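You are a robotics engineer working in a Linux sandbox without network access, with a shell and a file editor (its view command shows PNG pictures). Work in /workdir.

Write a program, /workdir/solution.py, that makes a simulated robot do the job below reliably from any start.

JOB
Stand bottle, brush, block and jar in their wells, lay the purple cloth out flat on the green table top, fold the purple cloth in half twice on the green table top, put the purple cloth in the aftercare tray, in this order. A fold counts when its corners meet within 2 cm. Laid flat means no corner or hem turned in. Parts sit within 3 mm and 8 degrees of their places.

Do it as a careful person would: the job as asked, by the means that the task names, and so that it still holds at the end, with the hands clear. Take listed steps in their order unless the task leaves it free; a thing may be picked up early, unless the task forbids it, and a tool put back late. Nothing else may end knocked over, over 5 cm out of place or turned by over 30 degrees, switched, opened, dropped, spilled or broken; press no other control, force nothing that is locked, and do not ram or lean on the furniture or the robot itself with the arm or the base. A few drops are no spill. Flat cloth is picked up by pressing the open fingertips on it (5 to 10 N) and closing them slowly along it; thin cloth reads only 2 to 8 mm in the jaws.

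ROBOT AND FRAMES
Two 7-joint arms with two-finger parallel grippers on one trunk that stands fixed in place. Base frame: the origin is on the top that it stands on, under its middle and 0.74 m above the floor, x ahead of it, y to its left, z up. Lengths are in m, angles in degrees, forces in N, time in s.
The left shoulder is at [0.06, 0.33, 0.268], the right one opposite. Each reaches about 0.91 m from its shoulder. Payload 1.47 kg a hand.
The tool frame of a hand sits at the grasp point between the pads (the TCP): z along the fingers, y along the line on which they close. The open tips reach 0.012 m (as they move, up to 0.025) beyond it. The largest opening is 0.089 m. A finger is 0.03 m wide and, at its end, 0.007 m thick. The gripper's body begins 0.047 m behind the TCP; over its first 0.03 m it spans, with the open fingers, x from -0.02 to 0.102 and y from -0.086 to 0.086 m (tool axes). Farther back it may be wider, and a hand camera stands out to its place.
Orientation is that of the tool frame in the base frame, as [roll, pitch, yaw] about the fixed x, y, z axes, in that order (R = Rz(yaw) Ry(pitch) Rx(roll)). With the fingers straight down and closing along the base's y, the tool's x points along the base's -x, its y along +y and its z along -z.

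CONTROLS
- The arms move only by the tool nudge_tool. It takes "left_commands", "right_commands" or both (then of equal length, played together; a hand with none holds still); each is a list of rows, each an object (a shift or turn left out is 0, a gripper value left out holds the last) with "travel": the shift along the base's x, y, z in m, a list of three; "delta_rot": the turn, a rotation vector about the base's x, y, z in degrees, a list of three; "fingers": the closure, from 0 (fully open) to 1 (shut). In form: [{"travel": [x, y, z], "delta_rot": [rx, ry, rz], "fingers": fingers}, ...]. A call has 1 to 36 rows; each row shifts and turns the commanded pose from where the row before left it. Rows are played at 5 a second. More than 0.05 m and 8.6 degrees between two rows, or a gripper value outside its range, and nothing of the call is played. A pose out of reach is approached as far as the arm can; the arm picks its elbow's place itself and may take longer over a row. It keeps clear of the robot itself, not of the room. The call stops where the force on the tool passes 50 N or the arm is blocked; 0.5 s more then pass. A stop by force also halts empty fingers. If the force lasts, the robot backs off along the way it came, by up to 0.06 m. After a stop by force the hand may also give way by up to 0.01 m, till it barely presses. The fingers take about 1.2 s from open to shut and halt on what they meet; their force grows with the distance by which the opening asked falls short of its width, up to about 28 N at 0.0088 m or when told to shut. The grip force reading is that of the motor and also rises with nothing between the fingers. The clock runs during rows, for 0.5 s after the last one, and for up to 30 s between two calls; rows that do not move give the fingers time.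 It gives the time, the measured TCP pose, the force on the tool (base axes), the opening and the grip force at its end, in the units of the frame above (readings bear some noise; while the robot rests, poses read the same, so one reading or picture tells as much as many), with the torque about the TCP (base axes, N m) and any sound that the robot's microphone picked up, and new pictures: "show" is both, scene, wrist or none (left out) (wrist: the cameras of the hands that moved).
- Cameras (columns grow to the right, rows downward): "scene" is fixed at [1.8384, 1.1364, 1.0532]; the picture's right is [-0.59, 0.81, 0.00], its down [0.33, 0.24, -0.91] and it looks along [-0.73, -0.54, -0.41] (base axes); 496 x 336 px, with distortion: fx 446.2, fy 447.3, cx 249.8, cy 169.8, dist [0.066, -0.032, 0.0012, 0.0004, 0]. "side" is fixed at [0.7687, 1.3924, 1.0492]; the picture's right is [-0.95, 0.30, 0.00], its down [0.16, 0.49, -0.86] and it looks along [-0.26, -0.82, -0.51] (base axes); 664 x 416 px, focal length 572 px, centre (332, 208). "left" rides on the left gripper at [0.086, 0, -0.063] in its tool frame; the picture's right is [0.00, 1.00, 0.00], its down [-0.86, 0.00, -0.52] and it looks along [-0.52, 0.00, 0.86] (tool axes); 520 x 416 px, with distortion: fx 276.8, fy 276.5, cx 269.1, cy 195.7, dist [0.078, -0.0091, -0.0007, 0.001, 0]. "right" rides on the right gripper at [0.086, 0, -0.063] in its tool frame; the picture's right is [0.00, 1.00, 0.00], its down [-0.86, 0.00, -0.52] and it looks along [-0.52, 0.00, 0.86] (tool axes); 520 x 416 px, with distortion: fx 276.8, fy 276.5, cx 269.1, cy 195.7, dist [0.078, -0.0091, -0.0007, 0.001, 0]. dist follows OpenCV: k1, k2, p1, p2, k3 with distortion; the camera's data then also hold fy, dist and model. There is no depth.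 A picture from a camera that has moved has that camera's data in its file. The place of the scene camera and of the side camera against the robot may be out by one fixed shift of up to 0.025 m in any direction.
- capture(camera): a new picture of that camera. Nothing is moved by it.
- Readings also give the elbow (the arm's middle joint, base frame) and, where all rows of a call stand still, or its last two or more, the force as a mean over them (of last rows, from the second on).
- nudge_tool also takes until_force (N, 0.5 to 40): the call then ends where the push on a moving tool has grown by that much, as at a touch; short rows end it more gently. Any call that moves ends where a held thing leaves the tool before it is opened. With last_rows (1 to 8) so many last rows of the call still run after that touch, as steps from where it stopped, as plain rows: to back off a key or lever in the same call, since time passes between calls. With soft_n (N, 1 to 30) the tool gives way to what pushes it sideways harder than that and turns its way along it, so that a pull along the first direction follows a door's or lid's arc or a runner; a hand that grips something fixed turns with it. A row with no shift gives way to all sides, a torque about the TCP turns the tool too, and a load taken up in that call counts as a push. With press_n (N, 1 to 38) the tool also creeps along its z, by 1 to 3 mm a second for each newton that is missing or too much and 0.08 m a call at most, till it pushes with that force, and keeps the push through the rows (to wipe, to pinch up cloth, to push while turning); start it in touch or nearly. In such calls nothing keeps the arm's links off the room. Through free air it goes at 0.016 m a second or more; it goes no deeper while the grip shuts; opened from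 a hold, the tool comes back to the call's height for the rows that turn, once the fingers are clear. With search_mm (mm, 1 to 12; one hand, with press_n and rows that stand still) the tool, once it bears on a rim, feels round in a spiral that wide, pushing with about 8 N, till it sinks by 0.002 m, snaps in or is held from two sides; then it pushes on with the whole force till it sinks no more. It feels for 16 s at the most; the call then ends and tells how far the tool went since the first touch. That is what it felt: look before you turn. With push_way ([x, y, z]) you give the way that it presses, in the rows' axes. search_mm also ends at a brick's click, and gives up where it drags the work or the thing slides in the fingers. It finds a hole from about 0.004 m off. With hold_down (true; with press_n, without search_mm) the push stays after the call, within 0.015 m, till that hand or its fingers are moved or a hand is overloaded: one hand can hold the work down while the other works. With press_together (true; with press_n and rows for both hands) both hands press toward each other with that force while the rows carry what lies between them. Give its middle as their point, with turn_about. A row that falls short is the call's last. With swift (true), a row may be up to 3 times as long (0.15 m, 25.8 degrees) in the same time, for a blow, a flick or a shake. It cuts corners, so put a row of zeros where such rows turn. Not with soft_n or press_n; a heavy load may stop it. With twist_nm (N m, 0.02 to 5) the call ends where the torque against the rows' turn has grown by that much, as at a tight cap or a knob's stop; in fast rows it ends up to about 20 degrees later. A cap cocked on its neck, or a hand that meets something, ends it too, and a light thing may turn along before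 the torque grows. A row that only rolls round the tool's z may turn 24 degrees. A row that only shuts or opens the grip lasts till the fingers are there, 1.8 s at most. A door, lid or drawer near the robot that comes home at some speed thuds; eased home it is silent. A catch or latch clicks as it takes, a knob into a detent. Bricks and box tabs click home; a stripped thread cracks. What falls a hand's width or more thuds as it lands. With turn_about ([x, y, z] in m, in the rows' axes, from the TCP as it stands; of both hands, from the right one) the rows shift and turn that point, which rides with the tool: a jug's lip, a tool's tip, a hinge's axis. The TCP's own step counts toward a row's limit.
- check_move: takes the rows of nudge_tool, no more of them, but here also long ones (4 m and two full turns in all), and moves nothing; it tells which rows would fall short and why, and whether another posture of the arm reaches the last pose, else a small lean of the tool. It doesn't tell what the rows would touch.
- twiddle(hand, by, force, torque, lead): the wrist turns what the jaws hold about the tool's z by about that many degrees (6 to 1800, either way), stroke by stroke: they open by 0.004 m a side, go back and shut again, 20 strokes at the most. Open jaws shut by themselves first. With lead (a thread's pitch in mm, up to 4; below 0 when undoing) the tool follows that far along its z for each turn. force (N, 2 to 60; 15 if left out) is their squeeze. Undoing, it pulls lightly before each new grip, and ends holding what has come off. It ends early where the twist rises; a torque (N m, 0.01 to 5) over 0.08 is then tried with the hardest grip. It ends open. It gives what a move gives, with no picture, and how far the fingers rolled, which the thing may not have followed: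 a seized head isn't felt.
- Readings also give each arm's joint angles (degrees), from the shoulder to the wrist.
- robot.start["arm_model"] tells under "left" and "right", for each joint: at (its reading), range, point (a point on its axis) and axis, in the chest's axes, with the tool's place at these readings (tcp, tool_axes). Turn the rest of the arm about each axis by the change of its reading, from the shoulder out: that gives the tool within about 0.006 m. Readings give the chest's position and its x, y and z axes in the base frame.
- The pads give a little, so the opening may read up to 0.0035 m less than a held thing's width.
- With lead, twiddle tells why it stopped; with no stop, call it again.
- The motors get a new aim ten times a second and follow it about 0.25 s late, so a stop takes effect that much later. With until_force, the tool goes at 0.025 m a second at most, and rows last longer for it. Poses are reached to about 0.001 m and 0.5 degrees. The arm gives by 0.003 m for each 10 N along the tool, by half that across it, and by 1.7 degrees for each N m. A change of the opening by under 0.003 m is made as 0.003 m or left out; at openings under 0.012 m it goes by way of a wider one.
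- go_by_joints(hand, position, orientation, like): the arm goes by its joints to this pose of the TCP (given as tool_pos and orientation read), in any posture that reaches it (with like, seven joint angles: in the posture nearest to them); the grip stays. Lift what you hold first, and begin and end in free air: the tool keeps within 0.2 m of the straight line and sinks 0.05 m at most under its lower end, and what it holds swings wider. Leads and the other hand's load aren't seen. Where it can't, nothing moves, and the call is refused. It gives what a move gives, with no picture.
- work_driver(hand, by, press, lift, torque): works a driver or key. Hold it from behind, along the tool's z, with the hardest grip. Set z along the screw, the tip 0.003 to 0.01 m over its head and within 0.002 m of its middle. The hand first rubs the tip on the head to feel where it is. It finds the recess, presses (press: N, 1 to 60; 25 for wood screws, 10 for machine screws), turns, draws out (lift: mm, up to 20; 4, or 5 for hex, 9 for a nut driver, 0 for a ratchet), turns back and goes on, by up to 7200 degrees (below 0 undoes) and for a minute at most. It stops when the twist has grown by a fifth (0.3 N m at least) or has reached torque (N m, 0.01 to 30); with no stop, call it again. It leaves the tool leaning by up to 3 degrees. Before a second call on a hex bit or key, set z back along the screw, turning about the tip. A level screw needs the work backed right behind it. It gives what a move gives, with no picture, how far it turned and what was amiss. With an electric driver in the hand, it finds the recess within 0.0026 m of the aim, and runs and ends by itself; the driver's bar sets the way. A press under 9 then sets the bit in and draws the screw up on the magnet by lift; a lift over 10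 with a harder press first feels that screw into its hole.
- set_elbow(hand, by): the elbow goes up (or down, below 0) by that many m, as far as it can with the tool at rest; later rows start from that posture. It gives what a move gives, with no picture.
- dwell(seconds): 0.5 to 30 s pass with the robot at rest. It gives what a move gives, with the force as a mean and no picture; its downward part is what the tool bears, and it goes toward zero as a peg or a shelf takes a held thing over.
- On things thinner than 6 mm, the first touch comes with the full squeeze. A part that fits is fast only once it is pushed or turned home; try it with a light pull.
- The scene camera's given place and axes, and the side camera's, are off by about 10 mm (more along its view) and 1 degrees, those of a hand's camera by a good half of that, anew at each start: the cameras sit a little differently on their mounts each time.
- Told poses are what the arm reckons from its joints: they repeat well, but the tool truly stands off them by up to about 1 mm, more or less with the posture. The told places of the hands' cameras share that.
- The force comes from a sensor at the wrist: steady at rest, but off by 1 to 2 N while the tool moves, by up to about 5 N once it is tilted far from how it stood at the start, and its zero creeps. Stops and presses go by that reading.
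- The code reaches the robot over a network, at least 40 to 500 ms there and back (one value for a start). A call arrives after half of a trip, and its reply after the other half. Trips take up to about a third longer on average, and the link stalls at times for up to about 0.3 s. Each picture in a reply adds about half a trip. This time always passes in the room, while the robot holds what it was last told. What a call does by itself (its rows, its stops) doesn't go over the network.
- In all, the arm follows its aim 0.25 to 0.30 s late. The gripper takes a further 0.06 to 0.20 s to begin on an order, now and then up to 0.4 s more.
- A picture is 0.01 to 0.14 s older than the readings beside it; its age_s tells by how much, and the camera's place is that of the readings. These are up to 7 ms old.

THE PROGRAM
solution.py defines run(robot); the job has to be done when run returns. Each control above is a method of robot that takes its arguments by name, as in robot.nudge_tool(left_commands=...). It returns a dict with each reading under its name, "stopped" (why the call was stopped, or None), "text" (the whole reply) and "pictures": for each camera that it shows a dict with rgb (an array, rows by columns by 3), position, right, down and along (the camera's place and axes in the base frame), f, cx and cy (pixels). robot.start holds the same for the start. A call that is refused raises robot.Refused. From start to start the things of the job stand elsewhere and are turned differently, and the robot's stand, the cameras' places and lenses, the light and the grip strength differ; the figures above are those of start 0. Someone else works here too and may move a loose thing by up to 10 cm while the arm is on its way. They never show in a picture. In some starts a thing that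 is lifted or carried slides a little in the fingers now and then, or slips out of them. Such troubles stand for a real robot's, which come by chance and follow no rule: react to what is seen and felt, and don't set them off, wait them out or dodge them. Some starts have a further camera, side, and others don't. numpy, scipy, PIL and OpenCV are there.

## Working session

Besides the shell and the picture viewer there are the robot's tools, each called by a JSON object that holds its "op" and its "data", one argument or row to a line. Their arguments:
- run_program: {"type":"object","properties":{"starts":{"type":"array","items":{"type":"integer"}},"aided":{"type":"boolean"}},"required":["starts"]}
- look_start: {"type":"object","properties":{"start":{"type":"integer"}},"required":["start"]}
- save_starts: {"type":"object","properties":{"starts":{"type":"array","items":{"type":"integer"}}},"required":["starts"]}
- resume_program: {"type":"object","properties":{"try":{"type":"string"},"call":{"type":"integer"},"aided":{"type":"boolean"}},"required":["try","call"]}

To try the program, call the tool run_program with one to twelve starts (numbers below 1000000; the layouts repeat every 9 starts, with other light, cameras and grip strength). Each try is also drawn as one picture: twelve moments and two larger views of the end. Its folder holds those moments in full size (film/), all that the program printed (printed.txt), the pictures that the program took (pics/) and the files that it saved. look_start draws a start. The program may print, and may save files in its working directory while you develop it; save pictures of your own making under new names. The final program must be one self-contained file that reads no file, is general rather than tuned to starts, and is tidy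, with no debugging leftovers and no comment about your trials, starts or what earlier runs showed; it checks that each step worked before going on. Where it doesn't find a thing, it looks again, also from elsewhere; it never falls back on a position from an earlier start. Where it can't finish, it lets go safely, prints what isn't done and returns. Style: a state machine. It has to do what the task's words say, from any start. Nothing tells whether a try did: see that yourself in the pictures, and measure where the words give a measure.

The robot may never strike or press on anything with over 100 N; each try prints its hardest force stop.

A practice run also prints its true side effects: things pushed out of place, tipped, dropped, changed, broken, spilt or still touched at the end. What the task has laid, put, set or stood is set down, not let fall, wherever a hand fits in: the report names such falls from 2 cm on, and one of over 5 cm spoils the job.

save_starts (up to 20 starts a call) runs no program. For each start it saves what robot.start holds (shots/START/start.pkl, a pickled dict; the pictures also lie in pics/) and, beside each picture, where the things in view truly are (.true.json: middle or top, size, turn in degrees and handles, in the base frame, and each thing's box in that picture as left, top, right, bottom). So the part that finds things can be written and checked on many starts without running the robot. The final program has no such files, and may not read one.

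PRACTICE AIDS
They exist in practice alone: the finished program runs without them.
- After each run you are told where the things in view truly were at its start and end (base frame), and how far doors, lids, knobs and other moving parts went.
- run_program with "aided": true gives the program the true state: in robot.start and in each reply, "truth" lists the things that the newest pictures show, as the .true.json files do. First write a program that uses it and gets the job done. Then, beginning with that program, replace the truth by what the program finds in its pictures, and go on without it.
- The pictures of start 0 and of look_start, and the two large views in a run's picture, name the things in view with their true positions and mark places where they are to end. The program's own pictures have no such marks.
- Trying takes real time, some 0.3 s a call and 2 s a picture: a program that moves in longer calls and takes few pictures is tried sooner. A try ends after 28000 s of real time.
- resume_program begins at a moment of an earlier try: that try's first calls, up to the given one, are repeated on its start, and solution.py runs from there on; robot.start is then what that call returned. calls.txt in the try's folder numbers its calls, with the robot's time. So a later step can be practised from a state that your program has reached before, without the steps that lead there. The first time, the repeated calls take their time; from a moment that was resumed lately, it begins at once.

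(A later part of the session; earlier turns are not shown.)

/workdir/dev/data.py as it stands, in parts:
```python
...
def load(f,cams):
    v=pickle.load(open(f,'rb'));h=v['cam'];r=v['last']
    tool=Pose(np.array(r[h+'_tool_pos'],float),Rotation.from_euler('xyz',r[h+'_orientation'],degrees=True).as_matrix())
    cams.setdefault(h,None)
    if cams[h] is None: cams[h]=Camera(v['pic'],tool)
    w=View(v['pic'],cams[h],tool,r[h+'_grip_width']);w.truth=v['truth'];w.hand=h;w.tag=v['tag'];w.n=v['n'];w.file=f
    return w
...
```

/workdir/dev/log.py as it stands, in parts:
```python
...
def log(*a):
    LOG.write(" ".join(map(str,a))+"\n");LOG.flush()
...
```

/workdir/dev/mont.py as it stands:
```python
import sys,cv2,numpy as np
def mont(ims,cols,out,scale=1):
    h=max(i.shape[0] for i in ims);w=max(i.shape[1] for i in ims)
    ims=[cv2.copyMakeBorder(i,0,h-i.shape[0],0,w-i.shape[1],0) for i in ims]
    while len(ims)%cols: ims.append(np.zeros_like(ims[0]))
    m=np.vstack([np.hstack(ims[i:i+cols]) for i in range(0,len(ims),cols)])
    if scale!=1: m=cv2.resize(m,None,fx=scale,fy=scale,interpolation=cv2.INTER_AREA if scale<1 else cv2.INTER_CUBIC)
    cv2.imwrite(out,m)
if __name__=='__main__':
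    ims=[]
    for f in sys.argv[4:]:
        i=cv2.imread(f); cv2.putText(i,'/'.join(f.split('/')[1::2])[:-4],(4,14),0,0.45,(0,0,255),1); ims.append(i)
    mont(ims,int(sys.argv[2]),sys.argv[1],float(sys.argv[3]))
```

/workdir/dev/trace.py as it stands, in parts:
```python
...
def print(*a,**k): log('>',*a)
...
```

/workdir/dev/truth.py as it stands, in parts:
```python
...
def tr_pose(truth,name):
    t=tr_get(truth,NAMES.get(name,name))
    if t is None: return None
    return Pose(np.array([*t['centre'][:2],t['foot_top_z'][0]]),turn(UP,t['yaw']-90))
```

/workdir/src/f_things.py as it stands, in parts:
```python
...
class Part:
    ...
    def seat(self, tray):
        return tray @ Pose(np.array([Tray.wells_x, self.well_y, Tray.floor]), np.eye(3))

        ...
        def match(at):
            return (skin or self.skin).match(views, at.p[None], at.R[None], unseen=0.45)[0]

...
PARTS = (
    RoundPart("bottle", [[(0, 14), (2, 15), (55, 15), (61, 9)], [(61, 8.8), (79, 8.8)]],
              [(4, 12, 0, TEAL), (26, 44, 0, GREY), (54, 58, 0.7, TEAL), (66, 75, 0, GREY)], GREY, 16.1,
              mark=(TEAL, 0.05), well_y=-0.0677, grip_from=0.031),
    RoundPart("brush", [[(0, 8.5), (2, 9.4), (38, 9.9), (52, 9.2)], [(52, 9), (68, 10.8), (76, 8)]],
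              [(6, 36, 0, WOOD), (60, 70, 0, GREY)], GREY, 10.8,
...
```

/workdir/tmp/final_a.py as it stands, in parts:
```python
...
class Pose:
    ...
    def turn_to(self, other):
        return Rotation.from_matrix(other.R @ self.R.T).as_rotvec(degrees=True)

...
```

{"op": "run_program", "data": {
  "starts": [128,129,130,131,132,133,134,135,136,137,138,139],
  "aided": true
}}

```text
start 128: the program ran to its end; ended at 442 s after 222 calls; force stops 0; side effects: none; picture: runs/112_start128/film.png
truly, at the start (base frame, m): aftercare tray middle [0.357, -0.382, 0.014], turned 88.0 degrees; chain wash bottle middle [0.359, -0.16, 0.04], turned 76.0 degrees; chain brush middle [0.26, -0.176, 0.038], turned 77.0 degrees; buffing block middle [0.353, -0.112, 0.03], turned 113.0 degrees; polish jar middle [0.442, -0.112, 0.021], turned 86.0 degrees; purple cloth middle [0.341, 0.232, 0.013], its own corners [[0.453, 0.169, 0.001], [0.467, 0.329, 0.003], [0.196, 0.301, 0.001], [0.205, 0.143, 0.007]], 61% lying open; green table top top [0.185, -0.073, 0.0], turned -90.0 degrees; aftercare tray top [0.389, -0.383, 0.004], turned -92.0 degrees; wooden tray middle [0.245, 0.144, 0.009], turned 82.0 degrees
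truly, at the end (base frame, m): aftercare tray middle [0.356, -0.381, 0.014], turned 88.0 degrees; chain wash bottle middle [0.263, -0.445, 0.044], turned 76.0 degrees; chain brush middle [0.263, -0.402, 0.042], turned 77.0 degrees; buffing block middle [0.265, -0.365, 0.034], turned 89.0 degrees; polish jar middle [0.266, -0.316, 0.025], turned 86.0 degrees; purple cloth middle [0.399, -0.386, 0.008], its own corners [[0.339, -0.312, 0.007], [0.34, -0.31, 0.009], [0.332, -0.323, 0.01], [0.344, -0.314, 0.005]], 28% lying open; green table top top [0.185, -0.073, 0.0], turned -90.0 degrees; aftercare tray top [0.388, -0.382, 0.004], turned -92.0 degrees; wooden tray middle [0.245, 0.144, 0.009], turned 82.0 degrees; battery pack middle [0.27, 0.468, 0.025], turned 90.0 degrees; red lead middle [0.385, 0.538, 0.003]; yellow lead middle [0.465, 0.538, 0.003]; lens stand middle [0.269, 0.57, 0.055], turned 90.0 degrees

start 129: the program ran to its end; ended at 450 s after 205 calls; force stops 0; side effects: none; picture: runs/112_start129/film.png
truly, at the start (base frame, m): aftercare tray middle [0.369, -0.384, 0.014], turned 89.0 degrees; chain wash bottle middle [0.346, -0.155, 0.04], turned 124.0 degrees; chain brush middle [0.2, -0.131, 0.038], turned 78.0 degrees; buffing block middle [0.333, -0.235, 0.03], turned 71.0 degrees; polish jar middle [0.481, -0.157, 0.021], turned 67.0 degrees; purple cloth middle [0.341, 0.231, 0.015], its own corners [[0.459, 0.183, 0.006], [0.465, 0.319, 0.023], [0.198, 0.301, 0.006], [0.205, 0.143, 0.007]], 60% lying open; green table top top [0.185, -0.072, 0.0], turned -90.0 degrees; aftercare tray top [0.401, -0.384, 0.004], turned -91.0 degrees; wooden tray middle [0.303, 0.222, 0.009], turned 91.0 degrees
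truly, at the end (base frame, m): aftercare tray middle [0.37, -0.384, 0.014], turned 89.0 degrees; chain wash bottle middle [0.277, -0.451, 0.044], turned 124.0 degrees; chain brush middle [0.277, -0.408, 0.042], turned 33.0 degrees; buffing block middle [0.278, -0.371, 0.034], turned 90.0 degrees; polish jar middle [0.279, -0.321, 0.025], turned 67.0 degrees; purple cloth middle [0.405, -0.386, 0.008], its own corners [[0.332, -0.32, 0.007], [0.342, -0.316, 0.009], [0.338, -0.323, 0.011], [0.337, -0.323, 0.005]], 28% lying open; green table top top [0.185, -0.072, 0.0], turned -90.0 degrees; aftercare tray top [0.402, -0.385, 0.004], turned -91.0 degrees; wooden tray middle [0.303, 0.222, 0.009], turned 91.0 degrees; battery pack middle [0.27, 0.468, 0.025], turned 90.0 degrees; red lead middle [0.385, 0.538, 0.003]; yellow lead middle [0.465, 0.538, 0.003]; lens stand middle [0.269, 0.57, 0.055], turned 90.0 degrees

start 130: the program ran to its end; ended at 485 s after 209 calls; force stops 0; side effects: none; picture: runs/112_start130/film.png
truly, at the start (base frame, m): aftercare tray middle [0.339, -0.39, 0.014], turned 84.0 degrees; chain wash bottle middle [0.207, -0.148, 0.04], turned 53.0 degrees; chain brush middle [0.245, -0.201, 0.038], turned 113.0 degrees; buffing block middle [0.321, -0.172, 0.03], turned 81.0 degrees; polish jar middle [0.432, -0.148, 0.021], turned 116.0 degrees; purple cloth middle [0.341, 0.232, 0.013], its own corners [[0.452, 0.19, 0.009], [0.468, 0.327, 0.003], [0.196, 0.3, 0.001], [0.204, 0.144, 0.007]], 61% lying open; green table top top [0.185, -0.072, 0.0], turned -90.0 degrees; aftercare tray top [0.371, -0.393, 0.004], turned -96.0 degrees; wooden tray middle [0.271, 0.138, 0.009], turned 94.0 degrees
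truly, at the end (base frame, m): aftercare tray middle [0.34, -0.393, 0.014], turned 83.0 degrees; chain wash bottle middle [0.24, -0.449, 0.044], turned 52.0 degrees; chain brush middle [0.245, -0.407, 0.042], turned 68.0 degrees; buffing block middle [0.25, -0.37, 0.034], turned 83.0 degrees; polish jar middle [0.256, -0.322, 0.025], turned 115.0 degrees; purple cloth middle [0.375, -0.401, 0.008], its own corners [[0.314, -0.325, 0.007], [0.323, -0.323, 0.009], [0.319, -0.331, 0.01], [0.317, -0.329, 0.005]], 27% lying open; green table top top [0.185, -0.072, 0.0], turned -90.0 degrees; aftercare tray top [0.372, -0.397, 0.004], turned -97.0 degrees; wooden tray middle [0.271, 0.138, 0.009], turned 94.0 degrees; battery pack middle [0.27, 0.468, 0.025], turned 90.0 degrees; red lead middle [0.385, 0.538, 0.003]; yellow lead middle [0.465, 0.538, 0.003]; lens stand middle [0.269, 0.57, 0.055], turned 90.0 degrees

start 131: the program ran to its end; ended at 430 s after 212 calls; force stops 0; side effects: none; picture: runs/112_start131/film.png
truly, at the start (base frame, m): aftercare tray middle [0.379, -0.384, 0.014], turned 90.0 degrees; chain wash bottle middle [0.257, -0.12, 0.04], turned 106.0 degrees; chain brush middle [0.313, -0.132, 0.038], turned 110.0 degrees; buffing block middle [0.405, -0.221, 0.03], turned 89.0 degrees; polish jar middle [0.464, -0.135, 0.021], turned 109.0 degrees; purple cloth middle [0.341, 0.23, 0.014], its own corners [[0.463, 0.172, 0.006], [0.462, 0.318, 0.006], [0.196, 0.299, 0.008], [0.204, 0.143, 0.007]], 60% lying open; green table top top [0.185, -0.073, 0.0], turned -90.0 degrees; aftercare tray top [0.411, -0.384, 0.004], turned -90.0 degrees; wooden tray middle [0.338, 0.216, 0.009], turned 93.0 degrees
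truly, at the end (base frame, m): aftercare tray middle [0.379, -0.384, 0.014], turned 90.0 degrees; chain wash bottle middle [0.286, -0.451, 0.044], turned 106.0 degrees; chain brush middle [0.286, -0.409, 0.042], turned 109.0 degrees; buffing block middle [0.286, -0.371, 0.034], turned 89.0 degrees; polish jar middle [0.287, -0.322, 0.025], turned 109.0 degrees; purple cloth middle [0.415, -0.383, 0.008], its own corners [[0.347, -0.316, 0.007], [0.346, -0.315, 0.008], [0.343, -0.325, 0.01], [0.351, -0.319, 0.005]], 27% lying open; green table top top [0.185, -0.073, 0.0], turned -90.0 degrees; aftercare tray top [0.411, -0.384, 0.004], turned -90.0 degrees; wooden tray middle [0.339, 0.216, 0.009], turned 93.0 degrees; battery pack middle [0.27, 0.468, 0.025], turned 90.0 degrees; red lead middle [0.385, 0.538, 0.003]; yellow lead middle [0.465, 0.538, 0.003]; lens stand middle [0.269, 0.57, 0.055], turned 90.0 degrees

start 132: the program ran to its end; ended at 557 s after 250 calls; force stops 0; side effects: none; picture: runs/112_start132/film.png
truly, at the start (base frame, m): aftercare tray middle [0.378, -0.396, 0.014], turned 88.0 degrees; chain wash bottle middle [0.306, -0.148, 0.04], turned 52.0 degrees; chain brush middle [0.245, -0.127, 0.038], turned 65.0 degrees; buffing block middle [0.349, -0.235, 0.03], turned 117.0 degrees; polish jar middle [0.416, -0.135, 0.021], turned 98.0 degrees; purple cloth middle [0.341, 0.235, 0.011], its own corners [[0.455, 0.157, 0.001], [0.467, 0.328, 0.003], [0.196, 0.299, 0.001], [0.208, 0.145, 0.006]], 61% lying open; green table top top [0.185, -0.072, 0.0], turned -90.0 degrees; aftercare tray top [0.41, -0.398, 0.004], turned -92.0 degrees; wooden tray middle [0.277, 0.115, 0.009], turned 70.0 degrees
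truly, at the end (base frame, m): aftercare tray middle [0.379, -0.392, 0.014], turned 87.0 degrees; chain wash bottle middle [0.284, -0.455, 0.044], turned 52.0 degrees; chain brush middle [0.286, -0.412, 0.042], turned 45.0 degrees; buffing block middle [0.287, -0.374, 0.034], turned 87.0 degrees; polish jar middle [0.29, -0.325, 0.025], turned 98.0 degrees; purple cloth middle [0.414, -0.395, 0.008], its own corners [[0.344, -0.331, 0.007], [0.352, -0.328, 0.008], [0.349, -0.332, 0.009], [0.346, -0.331, 0.005]], 27% lying open; green table top top [0.185, -0.072, 0.0], turned -90.0 degrees; aftercare tray top [0.411, -0.393, 0.004], turned -93.0 degrees; wooden tray middle [0.282, 0.154, 0.009], turned 79.0 degrees; battery pack middle [0.27, 0.468, 0.025], turned 90.0 degrees; red lead middle [0.385, 0.538, 0.003]; yellow lead middle [0.465, 0.538, 0.003]; lens stand middle [0.269, 0.57, 0.055], turned 90.0 degrees

start 133: the program ran to its end; ended at 484 s after 228 calls; force stops 0; side effects: none; picture: runs/112_start133/film.png
truly, at the start (base frame, m): aftercare tray middle [0.372, -0.402, 0.014], turned 93.0 degrees; chain wash bottle middle [0.273, -0.257, 0.04], turned 66.0 degrees; chain brush middle [0.23, -0.166, 0.038], turned 57.0 degrees; buffing block middle [0.356, -0.131, 0.03], turned 54.0 degrees; polish jar middle [0.493, -0.118, 0.021], turned 116.0 degrees; purple cloth middle [0.341, 0.233, 0.011], its own corners [[0.443, 0.186, 0.003], [0.467, 0.328, 0.003], [0.196, 0.299, 0.001], [0.204, 0.145, 0.007]], 61% lying open; green table top top [0.185, -0.072, 0.0], turned -90.0 degrees; aftercare tray top [0.404, -0.4, 0.004], turned -87.0 degrees; wooden tray middle [0.262, 0.129, 0.009], turned 84.0 degrees
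truly, at the end (base frame, m): aftercare tray middle [0.373, -0.405, 0.014], turned 92.0 degrees; chain wash bottle middle [0.283, -0.476, 0.044], turned 65.0 degrees; chain brush middle [0.282, -0.434, 0.042], turned 12.0 degrees; buffing block middle [0.28, -0.396, 0.034], turned 91.0 degrees; polish jar middle [0.28, -0.347, 0.025], turned 116.0 degrees; purple cloth middle [0.408, -0.405, 0.008], its own corners [[0.339, -0.339, 0.007], [0.339, -0.338, 0.009], [0.341, -0.344, 0.01], [0.341, -0.344, 0.005]], 26% lying open; green table top top [0.185, -0.072, 0.0], turned -90.0 degrees; aftercare tray top [0.405, -0.404, 0.004], turned -88.0 degrees; wooden tray middle [0.262, 0.129, 0.009], turned 84.0 degrees; battery pack middle [0.27, 0.468, 0.025], turned 90.0 degrees; red lead middle [0.385, 0.538, 0.003]; yellow lead middle [0.465, 0.538, 0.003]; lens stand middle [0.269, 0.57, 0.055], turned 90.0 degrees

start 134: the program ran to its end; ended at 548 s after 231 calls; force stops 0; side effects: none; picture: runs/112_start134/film.png
truly, at the start (base frame, m): aftercare tray middle [0.301, -0.399, 0.014], turned 85.0 degrees; chain wash bottle middle [0.176, -0.23, 0.04], turned 62.0 degrees; chain brush middle [0.257, -0.221, 0.038], turned 96.0 degrees; buffing block middle [0.328, -0.251, 0.03], turned 90.0 degrees; polish jar middle [0.472, -0.19, 0.021], turned 129.0 degrees; purple cloth middle [0.341, 0.238, 0.01], its own corners [[0.447, 0.18, 0.001], [0.468, 0.328, 0.003], [0.196, 0.3, 0.001], [0.207, 0.143, 0.007]], 61% lying open; green table top top [0.185, -0.073, 0.0], turned -90.0 degrees; aftercare tray top [0.333, -0.401, 0.004], turned -95.0 degrees; wooden tray middle [0.272, 0.119, 0.009], turned 103.0 degrees
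truly, at the end (base frame, m): aftercare tray middle [0.3, -0.399, 0.014], turned 85.0 degrees; chain wash bottle middle [0.203, -0.458, 0.044], turned 62.0 degrees; chain brush middle [0.206, -0.416, 0.042], turned 51.0 degrees; buffing block middle [0.209, -0.379, 0.034], turned 85.0 degrees; polish jar middle [0.213, -0.33, 0.025], turned 129.0 degrees; purple cloth middle [0.334, -0.405, 0.008], its own corners [[0.267, -0.336, 0.007], [0.272, -0.334, 0.009], [0.27, -0.341, 0.01], [0.269, -0.34, 0.005]], 27% lying open; green table top top [0.185, -0.073, 0.0], turned -90.0 degrees; aftercare tray top [0.332, -0.401, 0.004], turned -95.0 degrees; wooden tray middle [0.272, 0.138, 0.009], turned 98.0 degrees; battery pack middle [0.27, 0.468, 0.025], turned 90.0 degrees; red lead middle [0.385, 0.538, 0.003]; yellow lead middle [0.465, 0.538, 0.003]; lens stand middle [0.269, 0.57, 0.055], turned 90.0 degrees

start 135: the program ran to its end; ended at 492 s after 224 calls; force stops 0; side effects: none; picture: runs/112_start135/film.png
truly, at the start (base frame, m): aftercare tray middle [0.339, -0.394, 0.014], turned 86.0 degrees; chain wash bottle middle [0.187, -0.213, 0.04], turned 103.0 degrees; chain brush middle [0.267, -0.153, 0.038], turned 98.0 degrees; buffing block middle [0.357, -0.254, 0.03], turned 100.0 degrees; polish jar middle [0.466, -0.194, 0.021], turned 91.0 degrees; purple cloth middle [0.341, 0.231, 0.013], its own corners [[0.457, 0.168, 0.001], [0.467, 0.327, 0.003], [0.196, 0.3, 0.001], [0.206, 0.143, 0.007]], 62% lying open; green table top top [0.185, -0.073, 0.0], turned -90.0 degrees; aftercare tray top [0.371, -0.396, 0.004], turned -94.0 degrees; wooden tray middle [0.228, 0.145, 0.009], turned 85.0 degrees
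truly, at the end (base frame, m): aftercare tray middle [0.339, -0.397, 0.014], turned 86.0 degrees; chain wash bottle middle [0.242, -0.458, 0.044], turned 103.0 degrees; chain brush middle [0.244, -0.415, 0.042], turned 79.0 degrees; buffing block middle [0.248, -0.378, 0.034], turned 85.0 degrees; polish jar middle [0.251, -0.329, 0.025], turned 85.0 degrees; purple cloth middle [0.375, -0.399, 0.008], its own corners [[0.313, -0.329, 0.007], [0.314, -0.324, 0.009], [0.309, -0.334, 0.01], [0.316, -0.329, 0.005]], 27% lying open; green table top top [0.185, -0.073, 0.0], turned -90.0 degrees; aftercare tray top [0.371, -0.399, 0.004], turned -94.0 degrees; wooden tray middle [0.228, 0.145, 0.009], turned 85.0 degrees; battery pack middle [0.27, 0.468, 0.025], turned 90.0 degrees; red lead middle [0.385, 0.538, 0.003]; yellow lead middle [0.465, 0.538, 0.003]; lens stand middle [0.269, 0.57, 0.055], turned 90.0 degrees

start 136: the program ran to its end; ended at 534 s after 236 calls; force stops 0; side effects: none; picture: runs/112_start136/film.png
truly, at the start (base frame, m): aftercare tray middle [0.288, -0.376, 0.014], turned 89.0 degrees; chain wash bottle middle [0.164, -0.109, 0.04], turned 126.0 degrees; chain brush middle [0.238, -0.128, 0.038], turned 94.0 degrees; buffing block middle [0.415, -0.167, 0.03], turned 61.0 degrees; polish jar middle [0.486, -0.286, 0.021], turned 66.0 degrees; purple cloth middle [0.341, 0.232, 0.012], its own corners [[0.458, 0.135, 0.026], [0.464, 0.327, 0.003], [0.195, 0.302, 0.001], [0.205, 0.142, 0.007]], 63% lying open; green table top top [0.185, -0.072, 0.0], turned -90.0 degrees; aftercare tray top [0.32, -0.376, 0.004], turned -91.0 degrees; wooden tray middle [0.299, 0.153, 0.009], turned 81.0 degrees
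truly, at the end (base frame, m): aftercare tray middle [0.286, -0.378, 0.014], turned 88.0 degrees; chain wash bottle middle [0.192, -0.443, 0.044], turned 125.0 degrees; chain brush middle [0.193, -0.4, 0.042], turned 73.0 degrees; buffing block middle [0.195, -0.363, 0.034], turned 88.0 degrees; polish jar middle [0.197, -0.314, 0.025], turned 66.0 degrees; purple cloth middle [0.317, -0.382, 0.008], its own corners [[0.244, -0.32, 0.008], [0.247, -0.316, 0.008], [0.248, -0.325, 0.01], [0.249, -0.322, 0.005]], 27% lying open; green table top top [0.185, -0.072, 0.0], turned -90.0 degrees; aftercare tray top [0.318, -0.379, 0.004], turned -92.0 degrees; wooden tray middle [0.299, 0.153, 0.009], turned 81.0 degrees; battery pack middle [0.27, 0.468, 0.025], turned 90.0 degrees; red lead middle [0.385, 0.538, 0.003]; yellow lead middle [0.465, 0.538, 0.003]; lens stand middle [0.269, 0.57, 0.055], turned 90.0 degrees

start 137: the program ran to its end; ended at 496 s after 227 calls; force stops 0; side effects: none; picture: runs/112_start137/film.png
truly, at the start (base frame, m): aftercare tray middle [0.357, -0.382, 0.014], turned 88.0 degrees; chain wash bottle middle [0.359, -0.16, 0.04], turned 76.0 degrees; chain brush middle [0.26, -0.176, 0.038], turned 77.0 degrees; buffing block middle [0.353, -0.112, 0.03], turned 113.0 degrees; polish jar middle [0.442, -0.112, 0.021], turned 86.0 degrees; purple cloth middle [0.341, 0.232, 0.013], its own corners [[0.453, 0.169, 0.001], [0.467, 0.329, 0.003], [0.196, 0.301, 0.001], [0.205, 0.143, 0.007]], 61% lying open; green table top top [0.185, -0.072, 0.0], turned -90.0 degrees; aftercare tray top [0.389, -0.383, 0.004], turned -92.0 degrees; wooden tray middle [0.245, 0.145, 0.009], turned 82.0 degrees
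truly, at the end (base frame, m): aftercare tray middle [0.356, -0.383, 0.014], turned 88.0 degrees; chain wash bottle middle [0.262, -0.448, 0.044], turned 76.0 degrees; chain brush middle [0.263, -0.405, 0.042], turned 80.0 degrees; buffing block middle [0.265, -0.368, 0.034], turned 89.0 degrees; polish jar middle [0.265, -0.319, 0.025], turned 84.0 degrees; purple cloth middle [0.39, -0.389, 0.008], its own corners [[0.332, -0.315, 0.008], [0.33, -0.33, 0.012], [0.326, -0.315, 0.005], [0.323, -0.319, 0.006]], 28% lying open; green table top top [0.185, -0.072, 0.0], turned -90.0 degrees; aftercare tray top [0.388, -0.384, 0.004], turned -92.0 degrees; wooden tray middle [0.245, 0.145, 0.009], turned 82.0 degrees; battery pack middle [0.27, 0.468, 0.025], turned 90.0 degrees; red lead middle [0.385, 0.538, 0.003]; yellow lead middle [0.465, 0.538, 0.003]; lens stand middle [0.269, 0.57, 0.055], turned 90.0 degrees

start 138: the program ran to its end; ended at 510 s after 206 calls; force stops 0; side effects: none; picture: runs/112_start138/film.png
truly, at the start (base frame, m): aftercare tray middle [0.369, -0.384, 0.014], turned 89.0 degrees; chain wash bottle middle [0.346, -0.155, 0.04], turned 124.0 degrees; chain brush middle [0.2, -0.131, 0.038], turned 78.0 degrees; buffing block middle [0.333, -0.235, 0.03], turned 71.0 degrees; polish jar middle [0.481, -0.157, 0.021], turned 67.0 degrees; purple cloth middle [0.341, 0.231, 0.015], its own corners [[0.459, 0.183, 0.006], [0.465, 0.319, 0.023], [0.198, 0.301, 0.006], [0.205, 0.143, 0.007]], 60% lying open; green table top top [0.185, -0.072, 0.0], turned -90.0 degrees; aftercare tray top [0.401, -0.384, 0.004], turned -91.0 degrees; wooden tray middle [0.303, 0.222, 0.009], turned 91.0 degrees
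truly, at the end (base frame, m): aftercare tray middle [0.369, -0.385, 0.014], turned 87.0 degrees; chain wash bottle middle [0.273, -0.448, 0.044], turned 122.0 degrees; chain brush middle [0.275, -0.406, 0.042], turned 31.0 degrees; buffing block middle [0.277, -0.368, 0.034], turned 87.0 degrees; polish jar middle [0.28, -0.32, 0.025], turned 66.0 degrees; purple cloth middle [0.405, -0.389, 0.008], its own corners [[0.337, -0.321, 0.007], [0.34, -0.319, 0.009], [0.337, -0.327, 0.01], [0.341, -0.324, 0.005]], 27% lying open; green table top top [0.185, -0.072, 0.0], turned -90.0 degrees; aftercare tray top [0.401, -0.386, 0.004], turned -93.0 degrees; wooden tray middle [0.303, 0.222, 0.009], turned 91.0 degrees; battery pack middle [0.27, 0.468, 0.025], turned 90.0 degrees; red lead middle [0.385, 0.538, 0.003]; yellow lead middle [0.465, 0.538, 0.003]; lens stand middle [0.269, 0.57, 0.055], turned 90.0 degrees

start 139: the program ran to its end; ended at 468 s after 203 calls; force stops 0; side effects: none; picture: runs/112_start139/film.png
truly, at the start (base frame, m): aftercare tray middle [0.339, -0.39, 0.014], turned 84.0 degrees; chain wash bottle middle [0.207, -0.148, 0.04], turned 53.0 degrees; chain brush middle [0.245, -0.201, 0.038], turned 113.0 degrees; buffing block middle [0.321, -0.172, 0.03], turned 81.0 degrees; polish jar middle [0.432, -0.148, 0.021], turned 116.0 degrees; purple cloth middle [0.341, 0.232, 0.013], its own corners [[0.452, 0.19, 0.009], [0.468, 0.327, 0.003], [0.196, 0.3, 0.001], [0.204, 0.144, 0.007]], 61% lying open; green table top top [0.185, -0.073, 0.0], turned -90.0 degrees; aftercare tray top [0.371, -0.393, 0.004], turned -96.0 degrees; wooden tray middle [0.271, 0.138, 0.009], turned 94.0 degrees
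truly, at the end (base frame, m): aftercare tray middle [0.339, -0.39, 0.014], turned 84.0 degrees; chain wash bottle middle [0.242, -0.447, 0.044], turned 52.0 degrees; chain brush middle [0.245, -0.406, 0.042], turned 68.0 degrees; buffing block middle [0.249, -0.369, 0.034], turned 84.0 degrees; polish jar middle [0.254, -0.32, 0.025], turned 116.0 degrees; purple cloth middle [0.375, -0.397, 0.008], its own corners [[0.31, -0.326, 0.007], [0.317, -0.322, 0.009], [0.315, -0.331, 0.01], [0.313, -0.329, 0.005]], 27% lying open; green table top top [0.185, -0.073, 0.0], turned -90.0 degrees; aftercare tray top [0.371, -0.393, 0.004], turned -96.0 degrees; wooden tray middle [0.271, 0.138, 0.009], turned 94.0 degrees; battery pack middle [0.27, 0.468, 0.025], turned 90.0 degrees; red lead middle [0.385, 0.538, 0.003]; yellow lead middle [0.465, 0.538, 0.003]; lens stand middle [0.269, 0.57, 0.055], turned 90.0 degrees
```

```bash
cd /workdir; python3 dev/sum.py 112 | cut -c1-150; python3 dev/st.py 112
```

```text
112_start128 L2 Srgsrgsrgsrgsf.MD.L.P.1.h.(5)2.h.(14)Tc(16)!
112_start129 L3 Srgsrgsrgsrgsf.MD.L.P.1.h.(6)2.h.(12)Tc(11)!
112_start130 L4 Srgsrgsrgsrgsf.MD.L.P.1.h.(6)2.h.(14)Tc(9)!
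112_start131 L5 Srgsrgsrgsrgsf.MD.L.P.1.h.(8)2.h.(11)Tc(11)!
112_start132 L6 SrgsrgsrgsXBdfrgsrgsf.M.MD.L.PX.P.1.h.(7)2.h.(9)Tc(9)!
      1 x SEAT_PART: the block does not go into its well
      1 x PULL_BACK: the arms cannot take this together
112_start133 L7 Srgsrgsrgsrgsf.MD.L.P.1.h.(6)2.h.(8)Tc(7)!
112_start134 L8 Srgsrgsrgsrgsf.M.MD.L.P.1.h.(6)2.h.(9)Tc(8)!
112_start135 L0 Srgsrgsrgsrgsf.MD.L.P.1.h.(6)2.h.(13)Tc(11)!
112_start136 L1 SrgsrgsrgsrgsXf.MD.L.P.1.h.(7)2.h.h.(13)Tc(9)!
      1 x SEAT_PART: the arm fell short
112_start137 L2 SrgsrgsrgsrgXfrgsf.MD.L.P.1.h.(9)2.h.(14)Tc(17)!
      1 x GRIP_PART: the fingers did not close on the jar
112_start138 L3 Srgsrgsrgsrgsf.MD.L.P.1.h.(6)2.h.(11)Tc(9)!
112_start139 L4 Srgsrgsrgsrgsf.MD.L.P.1.h.(5)2.h.(13)Tc(9)!
112_start128  strip  -2,  4,-2   2, -2,-4 | pk   0,  5,-2  -2,  2, 1  10, -2, 5 14 | tray   2,  5,-2  -2,  1, 2  11, -7, 3 15
112_start129  strip   1,  4,-3   4, -1,-4 | pk   2,  5,-3  -6, 10, 1   2,  7, 3 11 | tray   3,  5,-2  -4, 10, 2   3,  6, 4 10
112_start130  strip   5,  0,-3   3,  1,-4 | pk   5,  3,-2  -7,  9, 2   3,  6, 3 14 | tray   4,  3,-2  -2,  9, 2   6,  5, 3  9
112_start131  strip   2,  3,-2   2, -2,-7 | pk   5,  3,-2  -1, -2, 1   9, -5, 4 11 | tray   3,  4,-2  -1, -1, 1   9, -4, 3 11
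112_start132  strip   0,  2,-3   3, -3,-5 | pk   0,  2,-2  -3,  8, 1   2,  5, 3  8 | tray   0,  2,-2  -3,  8, 1   1,  5, 2  8
112_start133  strip   5,  2,-3   2,  4,-4 | pk   5,  2,-2  -2,  0, 1   3,  2, 4  7 | tray   5,  2,-2  -1,  0, 2   5,  2, 3  7
112_start134  strip   2,  2,-2   3,  0,-5 | pk   5,  2,-2  -1,  5, 2   7,  2, 3  8 | tray   4,  2,-2  -2,  5, 2   5,  3, 3  7
112_start135  strip   0,  2,-2   3,  0,-5 | pk   2,  3,-2  -6,  1, 2   6, -3, 4 12 | tray   0,  3,-2  -5,  1, 2   5, -4, 3 11
112_start136  strip   3,  2,-5   4,  3,-5 | pk   4,  4,-3  -9,  4,-1  -1,  4, 3 13 | tray   2,  5,-3  -4,  3, 0   5,  4, 2  9
112_start137  strip  -5,  0,-2  -2,  7,-6 | pk  -5,  1,-1  -8,  7, 1   5,  8, 6 14 | tray  -4,  3,-1  -4,  9, 2  11,  7, 6 17
112_start138  strip   1,  4,-3   3, -2,-5 | pk   4,  4,-2  -3,  3, 2   7, -1, 3 10 | tray   3,  4,-2  -2,  3, 2   6,  0, 3  8
112_start139  strip   4,  2,-3   2,  1,-5 | pk   4,  4,-2  -8,  6, 2   0,  4, 4 12 | tray   3,  3,-2  -4,  7, 2   5,  5, 3  9
median [ 1.5  2.  -3.   3.   0.  -5.   4.   3.  -2.  -4.5  4.5  1.   4.   3.   3.5  3.   3.  -2.  -2.5  4.   2.   5.   3.5  3. ]
sd     [2.8 1.3 0.8 1.5 2.8 0.9 2.9 1.2 0.5 2.8 3.6 0.8 3.3 4.  0.9 2.3 1.1 0.4 1.3 3.8 0.6 2.9 4.4 1. ]
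```

```bash
cd /workdir && cat > dev/seat.py <<'EOF'
# seat.py RUN... : per seating: error, whether the search was needed, tray's motion; final offsets of the parts in the tray frame
exec(open('/workdir/dev/data.py').read())
import re,collections
np.set_printoptions(precision=1,suppress=True,linewidth=200)
E=collections.defaultdict(list)
for run in sys.argv[1:]:
  for d in sorted(glob.glob('/workdir/runs/%s_*'%run)):
    o='';tr0=None;st='';err=None;name=None
    for l in open(d+'/log.txt'):
        if l.startswith('STATE'): st=l.split()[1]
        m=re.match(r'> TRUE (\w+) err.*\[(.*)\]',l)
        if m: name=m[1];err=np.array(m[2].split(),float);E[name].append([*err[:2],0]);o+=' %s(%.1f,%.1f)'%(name[:3],*err[:2])
        if 'search_mm' in l: o+='S';E[name][-1][2]=1
        m=re.match(r'  #(\d+) capture right',l)
        if m:
            T=pickle.load(open(d+'/v%03d_right.pkl'%int(m[1]),'rb'))['truth'] or [];t=tr_pose(T,'aftercare tray')
            if t:
                if tr0 and (np.linalg.norm(t.p-tr0.p)>0.0015 or np.linalg.norm(t.turn_to(tr0))>1.5): o+='[%s %s]'%(st[:9],((t.p-tr0.p)[:2]*1000).round().astype(int).tolist())
                tr0=t;last=T
    fin=[np.linalg.norm((tr_pose(last,p.name).p-p.seat(tr0).p)[:2])*1000 if tr_pose(last,p.name) else np.nan for p in PARTS]
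    print(d.split('/')[-1][9:],o,np.array(fin))
for k,v in E.items():
    v=np.array(v);print(k,len(v),'mean',v[:,:2].mean(0).round(2).tolist(),'sd',v[:,:2].std(0).round(2).tolist(),'search',int(v[:,2].sum()))
EOF
python3 dev/seat.py 108 112; sed -n 1,75p src/f_things.py
```

```text
110  bot(-0.4,0.3) bru(-0.2,1.3)S blo(-0.4,0.8)S jar(0.1,0.1) [1.4 1.3 1.3 0.7]
117  bot(1.1,-1.3) bru(0.2,0.0) blo(0.6,-1.0) jar(-1.0,-1.5)S [0.6 1.2 1.1 1.5]
118  bot(0.5,-0.4) bru(-0.6,1.6)S blo(0.3,-0.8) [  1.2   1.6   0.  292.5]
119  bot(-0.0,0.1) bru(0.4,1.1)S blo(-0.5,-1.8)S jar(-0.8,-1.0) [1.4 0.8 0.5 1.3]
120  bot(0.5,-0.3)S[CHECK_PAR [1, -3]] bru(-0.2,1.7)S blo(0.4,0.4) jar(-0.4,-1.1)S [1.  0.9 1.4 1.4]
121  bot(-2.3,-1.2) bru(0.3,2.4)S blo(0.4,-1.3)S jar(-0.2,-1.6) [0.7 0.2 1.1 0.4]
122  bot(0.6,-0.4) bru(-0.1,0.0)S blo(0.3,-0.1) jar(-0.0,-1.0) [0.7 0.2 0.  0.5]
123  bot(0.8,0.1) bru(-0.8,0.5)S blo(0.3,-1.7)S[CHECK_PAR [-2, 0]] jar(-0.1,1.0) [0.6 1.  1.3 0.7]
124  bot(0.5,0.0)S[CHECK_PAR [1, -2]] bru(-1.2,2.2)S blo(-0.1,-0.2) jar(-0.4,-1.1) [0.4 1.  0.7 1.2]
125  bot(0.5,0.0) bru(0.7,1.9)S blo(0.3,-1.7) jar(-0.8,-2.7)S[CHECK_PAR [-2, 0]] [0.5 0.6 0.5 1.3]
126  bot(0.2,-0.8) bru(-0.4,0.6)S blo(0.9,-0.3)S[CHECK_PAR [0, -2]] jar(-0.9,-0.3) [1.2 0.9 1.1 0.5]
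127  bot(0.8,0.1) bru(-1.0,1.7)S blo(0.8,-1.2)S jar(-1.1,-1.1) [0.7 1.6 1.  1.8]
128  bot(-0.1,-0.9) bru(-0.2,-1.0) blo(0.5,0.7)S jar(0.3,-0.4) [1.4 1.  1.  0.4]
129  bot(0.4,-0.4) bru(-0.3,1.2)S blo(1.0,0.1) jar(-0.1,-0.3) [0.9 0.7 0.6 0.1]
130  bot(-1.0,-0.1) bru(-0.7,1.5)S blo(-0.4,-2.4)S jar(-1.9,-1.9)S[CHECK_PAR [0, -1]] [0.4 0.6 0.2 1.3]
131  bot(0.5,-1.2) bru(-0.3,0.2)S blo(-0.5,-1.0) jar(-0.9,-1.3) [1.2 1.  1.4 0.5]
132  bot(-0.1,0.0) bru(-0.0,1.0)S blo(-0.2,1.8)S[FIND_PART [1, 6]] blo(0.5,1.0)S jar(1.1,-0.4) [0.5 0.4 1.4 0.8]
133  bot(0.3,1.0)S[CHECK_PAR [1, -4]] bru(0.2,0.4) blo(-0.5,-1.2)S jar(-0.7,-1.5) [0.4 0.6 0.7 1.1]
134  bot(-0.1,0.6) bru(0.0,2.0) blo(0.1,-0.3)S jar(-0.0,0.0) [0.7 0.2 0.4 0.8]
135  bot(0.5,-1.3) bru(0.3,0.3)S blo(0.2,-0.3)S[CHECK_PAR [1, -2]] jar(0.5,-0.3) [0.5 1.6 0.6 0.6]
136  bot(1.0,-0.3) bru(0.4,1.1)S blo(0.6,-0.3) jar(-1.2,-1.6)S[FIND_PART [-1, -1]] [0.6 0.2 0.6 1. ]
137  bot(-0.2,0.8) bru(0.3,1.8)S blo(-0.1,-0.5) jar(0.5,-0.3) [0.6 0.2 0.6 1.4]
138  bot(-0.1,-0.5) bru(-0.2,1.0)S blo(-0.1,-0.5) jar(-0.9,-1.3)S[CHECK_PAR [-1, -1]] [0.6 1.  0.8 1.3]
139  bot(-0.6,-0.5) bru(0.1,0.7) blo(-0.5,-0.0) jar(0.0,-0.6) [1.7 0.6 0.6 0.8]
bottle 24 mean [0.14, -0.27] sd [0.71, 0.62] search 3
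brush 24 mean [-0.14, 1.05] sd [0.46, 0.8] search 19
block 25 mean [0.16, -0.47] sd [0.46, 0.96] search 13
jar 23 mean [-0.39, -0.88] sd [0.67, 0.78] search 6
# ---------------------------------------------------------------- the things of the job

def rectangle(half_x, half_y, z):
    return block_points((-half_x, half_x), (-half_y, half_y), (z,))


def frame_points(half_x, half_y, z):
    """Points along the sides of a level rectangle."""
    xs, ys = np.linspace(-half_x, half_x, 7), np.linspace(-half_y, half_y, 5)
    return np.vstack([block_points(xs, (-half_y, half_y), (z,)), block_points((-half_x, half_x), ys, (z,))])


def circle(radius, z, count):
    return np.array([radius * heading(angle) + z * UP for angle in np.arange(count) * 360 / count])


class WoodenTray:
    size = (0.33, 0.2, 0.018)
    floor = 0.006
    stance = 0.176  # from its middle to where it bears on the table
    body = np.vstack([rectangle(0.1647, 0.1, 0), rectangle(0.1652, 0.1005, 0.0163)])
    skin = Skin.of((frame_points(0.155, 0.09, 0.012), UP, WOOD), (frame_points(0.08, 0.04, floor), UP, WOOD),
                   (frame_points(0.178, 0.113, floor), UP, TABLE))

    @classmethod
    def outline(cls, view, pose):
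        return visible_samples(view, pose, rim_of(view, pose, cls.body), (1, 0, -1), PURPLE)

    @classmethod
    def search(cls, views):
        around = block_points((-0.04, 0, 0.04), (-0.04, 0, 0.04), (0,))
        spots = (blobs(views, WOOD, cls.floor, 1)[:, None] + around).reshape(-1, 3)
        poses = poses_around(spots, cls.floor * UP, np.eye(3), range(0, 180, 15))
        return cls.skin.search(views, *poses, 0.02, covers=PURPLE)


class Tray:
    """The aftercare tray; its x axis points from the wells to the cloth's compartment."""
    size = (0.258, 0.194, 0.028)
    floor, insert_top = 0.004, 0.0258
    wells_x, compartment_x = -0.092, 0.032
    body = np.vstack([rectangle(0.1255, 0.0935, 0), rectangle(0.1272, 0.0952, 0.003),
                      rectangle(0.1292, 0.0971, 0.0253), rectangle(0.128, 0.0959, 0.028)])
    skin = Skin.of((block_points((-0.119, -0.065), np.linspace(-0.085, 0.085, 9), (insert_top,)), UP, DARK),
                   (frame_points(0.075, 0.08, 0.016) + (0.04, 0, 0), UP, PALE),
                   (frame_points(0.14, 0.108, 0.014), UP, TABLE))

    @classmethod
    def outline(cls, view, pose):
        """The tray against the table, the dark insert against the tray, and the wells' mouths."""
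        eye, (back, front), half = pose.local(view.pose.p), (cls.wells_x - 0.032, cls.wells_x + 0.032), 0.092
        rear, left, right = np.where([eye[0] < back, eye[1] > half, eye[1] < -half], 0.0272, cls.insert_top)
        foot = cls.floor if eye[0] > front else cls.insert_top
        insert = np.array([(back, -half, rear), (back, half, rear), (back, half, left), (front, half, left),
                           (front, half, foot), (front, -half, foot), (front, -half, right), (back, -half, right)])
        covers = PURPLE | PINK | TEAL | GOLD | WOOD
        samples = (visible_samples(view, pose, rim_of(view, pose, cls.body), (1, -1, 0), covers)
                   + visible_samples(view, pose, insert, (-1, -1, -1), covers,
                                     inside=[rim_of(view, pose, rectangle(0.127, 0.095, 0.0272))]))
        for part in PARTS:
            mouth, bottom = (rim_of(view, pose, part.well + (cls.wells_x, part.well_y, z))
                             for z in (cls.insert_top, cls.floor))
            samples += visible_samples(view, pose, mouth, (1, 1, 1), covers, inside=[bottom])
            samples += visible_samples(view, pose, mouth, (-1, -1, -1), covers, outside=[bottom])
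        return samples

    @classmethod
    def boxes(cls, pose):
        """The insert and the compartment's three outer walls."""
        walls = [((-0.0945, 0), (0.069, 0.194)), ((0.1265, 0), (0.005, 0.194)),
                 ((0, -0.0945), (0.258, 0.005)), ((0, 0.0945), (0.258, 0.005))]
        return [Box(pose @ Pose(at_height(at, 0), np.eye(3)), (*size, cls.size[2])) for at, size in walls]

    @classmethod
    def search(cls, views):
```

```bash
cd /workdir && grep -B14 -A3 "^> PULL_BACK" runs/112_start132/log.txt | cut -c1-210; grep -B12 "^> SEAT_PART" runs/112_start136/log.txt runs/112_start132/log.txt -h | cut -c1-230;  grep -B8 "^> GRIP_PART" runs/112_start137/log.txt -h | cut -c1-200
```

```text
  #148 321s nudge  l p[0.2343, -0.0087, 0.2674] F[0.1, -0.4, -0.2] w0.0019 q[58, 0, -10, 113, 24, 93, -49] r p[0.2279, -0.2453, 0.2691] F[0.4, -0.5, -0.5] w0.0027 q[-22, -33, 29, 136, 16, 109, 91]  
  #149 322s nudge  l p[0.2346, -0.0088, 0.2673] F[0.0, -0.3, -0.5] w0.0019 q[58, 0, -10, 113, 24, 93, -49] r p[0.2281, -0.2454, 0.2691] F[0.3, -0.5, -0.5] w0.0027 q[-22, -33, 29, 136, 16, 109, 91]  
  #150 325s nudge {'swift': True} l p[0.5695, -0.0204, 0.0354] F[0.2, 0.6, 0.2] w0.0019 q[50, 44, -20, 89, 18, 50, -68] r p[0.5628, -0.2578, 0.0374] F[0.3, -0.4, -0.2] w0.0027 q[-21, 28, 30, 119, -22, 39, 115] 
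  #151 326s nudge  l p[0.5938, -0.0219, 0.0359] F[-0.2, 0.2, -0.1] w0.0497 q[48, 48, -19, 82, 18, 53, -69] r p[0.5865, -0.2578, 0.037] F[0.1, -0.4, -0.2] w0.0505 q[-20, 31, 29, 113, -22, 41, 115]  
  #152 328s nudge  l p[0.6037, -0.021, 0.0961] F[0.3, 0.2, -0.2] w0.0497 q[47, 44, -20, 77, 16, 61, -68] r p[0.5962, -0.2581, 0.098] F[0.4, -0.2, -0.3] w0.0505 q[-21, 26, 31, 110, -17, 49, 111]  
STATE FIND_CLOTH 328.4 n 152
  #153 332s nudge  l p[0.4, 0.2601, 0.2189] F[0.2, 0.4, 0.0] w0.0497 q[49, -28, -34, 141, -17, 64, 26]  
  #154 336s nudge  r p[0.4506, -0.1338, 0.3189] F[0.2, -0.5, -0.3] w0.0888 q[-21, -17, 43, 115, 10, 73, 19]  
  #155 capture right FIND_CLOTH
> edge 0.9629629629629629 27 0.5435423509391151
> cloth [[0.3501, -0.2839], [0.5482, -0.2714], [0.5472, -0.0055], [0.3388, -0.015]] [0.1984 0.2658 0.2085 0.2691] 0.729
> TRUE cloth [[351, -286, 3], [555, -272, -75], [552, -4, -65], [338, -12, 1]] dist [219, 353, 274, 268, 347, 224] {'lies_open': 0.77}
STATE PULL_BACK 336.1 n 155
> pair 0.008
> PULL_BACK: the arms cannot take this together
STATE LET_GO 336.1 n 155
STATE FIND_CLOTH 336.1 n 155
  #156 338s nudge  r p[0.4562, -0.1428, 0.3187] F[0.1, -0.3, -0.3] w0.0888 q[-21, -16, 42, 115, 9, 73, 18]  
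  #77 capture right SEAT_PART
> in hand [0.74, 0.73]
> slide [ 0.0009  0.0005 -0.0008] [ 0.0008 -1.8135  0.003 ]
> foot 0.93 61 [0.0002 0.0001 0.    ]
> well 0.65 72 [ 0.0008 -0.0001  0.    ]
> TRUE jar err of held-seat (mm) [-1.2 -1.6 -0.1]
> step [-0.0069  0.0001 -0.0349] [ 0.0371 -0.134  -0.    ]
  #78 182s nudge  r p[0.198, -0.3099, 0.0868] F[0.1, 0.3, -0.2] w0.0404 q[-47, -16, 64, 156, -173, -43, 131]  
  #79 183s nudge {'until_force': 5} r p[0.1979, -0.3102, 0.0785] F[0.2, 0.2, -0.3] w0.0404 q[-54, -18, 71, 156, -170, -41, 127] STOP stopped in row 5 (right hand): the force on the tool changed by as much as was asked 
  #80 203s nudge {'press_n': 6, 'search_mm': 4, 'push_way': [0, 0, -1]} r p[0.1992, -0.3105, 0.0579] F[0.7, 1.1, 5.8] w0.0404 q[-67, -16, 84, 156, -170, -37, 128]  
  #81 205s nudge  r p[0.1991, -0.3105, 0.0579] F[-0.1, 0.3, 0.5] w0.0491 q[-67, -16, 84, 156, -170, -37, 128]  
  #82 206s nudge  r p[0.1985, -0.3112, 0.0773] F[-0.1, 0.3, 0.2] w0.0491 q[-55, -18, 71, 156, -170, -41, 125]  
> SEAT_PART: the arm fell short
--
STATE SEAT_PART 114.0 n 56
  #57 capture right SEAT_PART
> in hand [0.89, 0.89]
> slide [ 0.0004  0.     -0.0002] [ 0.0001 -0.1335  0.0002]
> foot 1.0 50 [0.     0.0003 0.    ]
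> well 0.61 137 [ 0.0001 -0.      0.    ]
> TRUE block err of held-seat (mm) [-0.2  1.8  0.3]
> step [-0.0004 -0.0015 -0.0323] [ 0.     -0.     -0.2557]
  #58 116s nudge  r p[0.2866, -0.38, 0.0903] F[0.2, -0.1, 0.1] w0.0300 q[1, -1, 8, 148, 157, -39, 121]  
  #59 117s nudge {'until_force': 5} r p[0.2871, -0.3799, 0.0846] F[0.4, 0.4, 1.2] w0.0300 q[2, 0, 8, 148, 156, -38, 122] STOP stopped in row 4 (right hand): the force on the tool changed by as much as was asked 
  #60 135s nudge {'press_n': 6, 'search_mm': 4, 'push_way': [0, 0, -1]} r p[0.2875, -0.3808, 0.0847] F[0.3, 1.1, 4.0] w0.0300 q[1, 0, 8, 148, 156, -38, 122]  
  #61 136s nudge  r p[0.2862, -0.3789, 0.0925] F[0.1, 0.4, 0.8] w0.0300 q[2, -1, 8, 148, 157, -39, 120]  
> SEAT_PART: the block does not go into its well
  #71 156s go_by  r p[0.4422, -0.1111, 0.1704] F[-0.2, 0.0, 0.1] w0.0381 q[-103, -57, 95, 97, -123, -82, 106]  
  #72 158s nudge  r p[0.4424, -0.113, 0.1151] F[-0.5, -0.1, 0.1] w0.0805 q[-104, -60, 99, 102, -118, -76, 103]  
  #73 capture right REACH_PART
> found jar 1.9834697452000278 (array([ 0.4421, -0.1115,  0.021 ]), array([0., 0., 1.]))
STATE GRIP_PART 157.7 n 73
  #74 160s nudge  r p[0.4424, -0.1129, 0.1153] F[-0.5, -0.2, 0.2] w0.0564 q[-103, -60, 99, 102, -118, -76, 103]  
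  #75 164s nudge {'until_force': 6} r p[0.4424, -0.1121, 0.0507] F[-0.3, -0.1, 0.2] w0.0564 q[-105, -64, 106, 104, -113, -70, 100]  
  #76 166s nudge  r p[0.4424, -0.1121, 0.0507] F[-0.4, 0.0, 0.3] w0.0284 q[-105, -64, 106, 104, -113, -70, 100]  
> GRIP_PART: the fingers did not close on the jar
```

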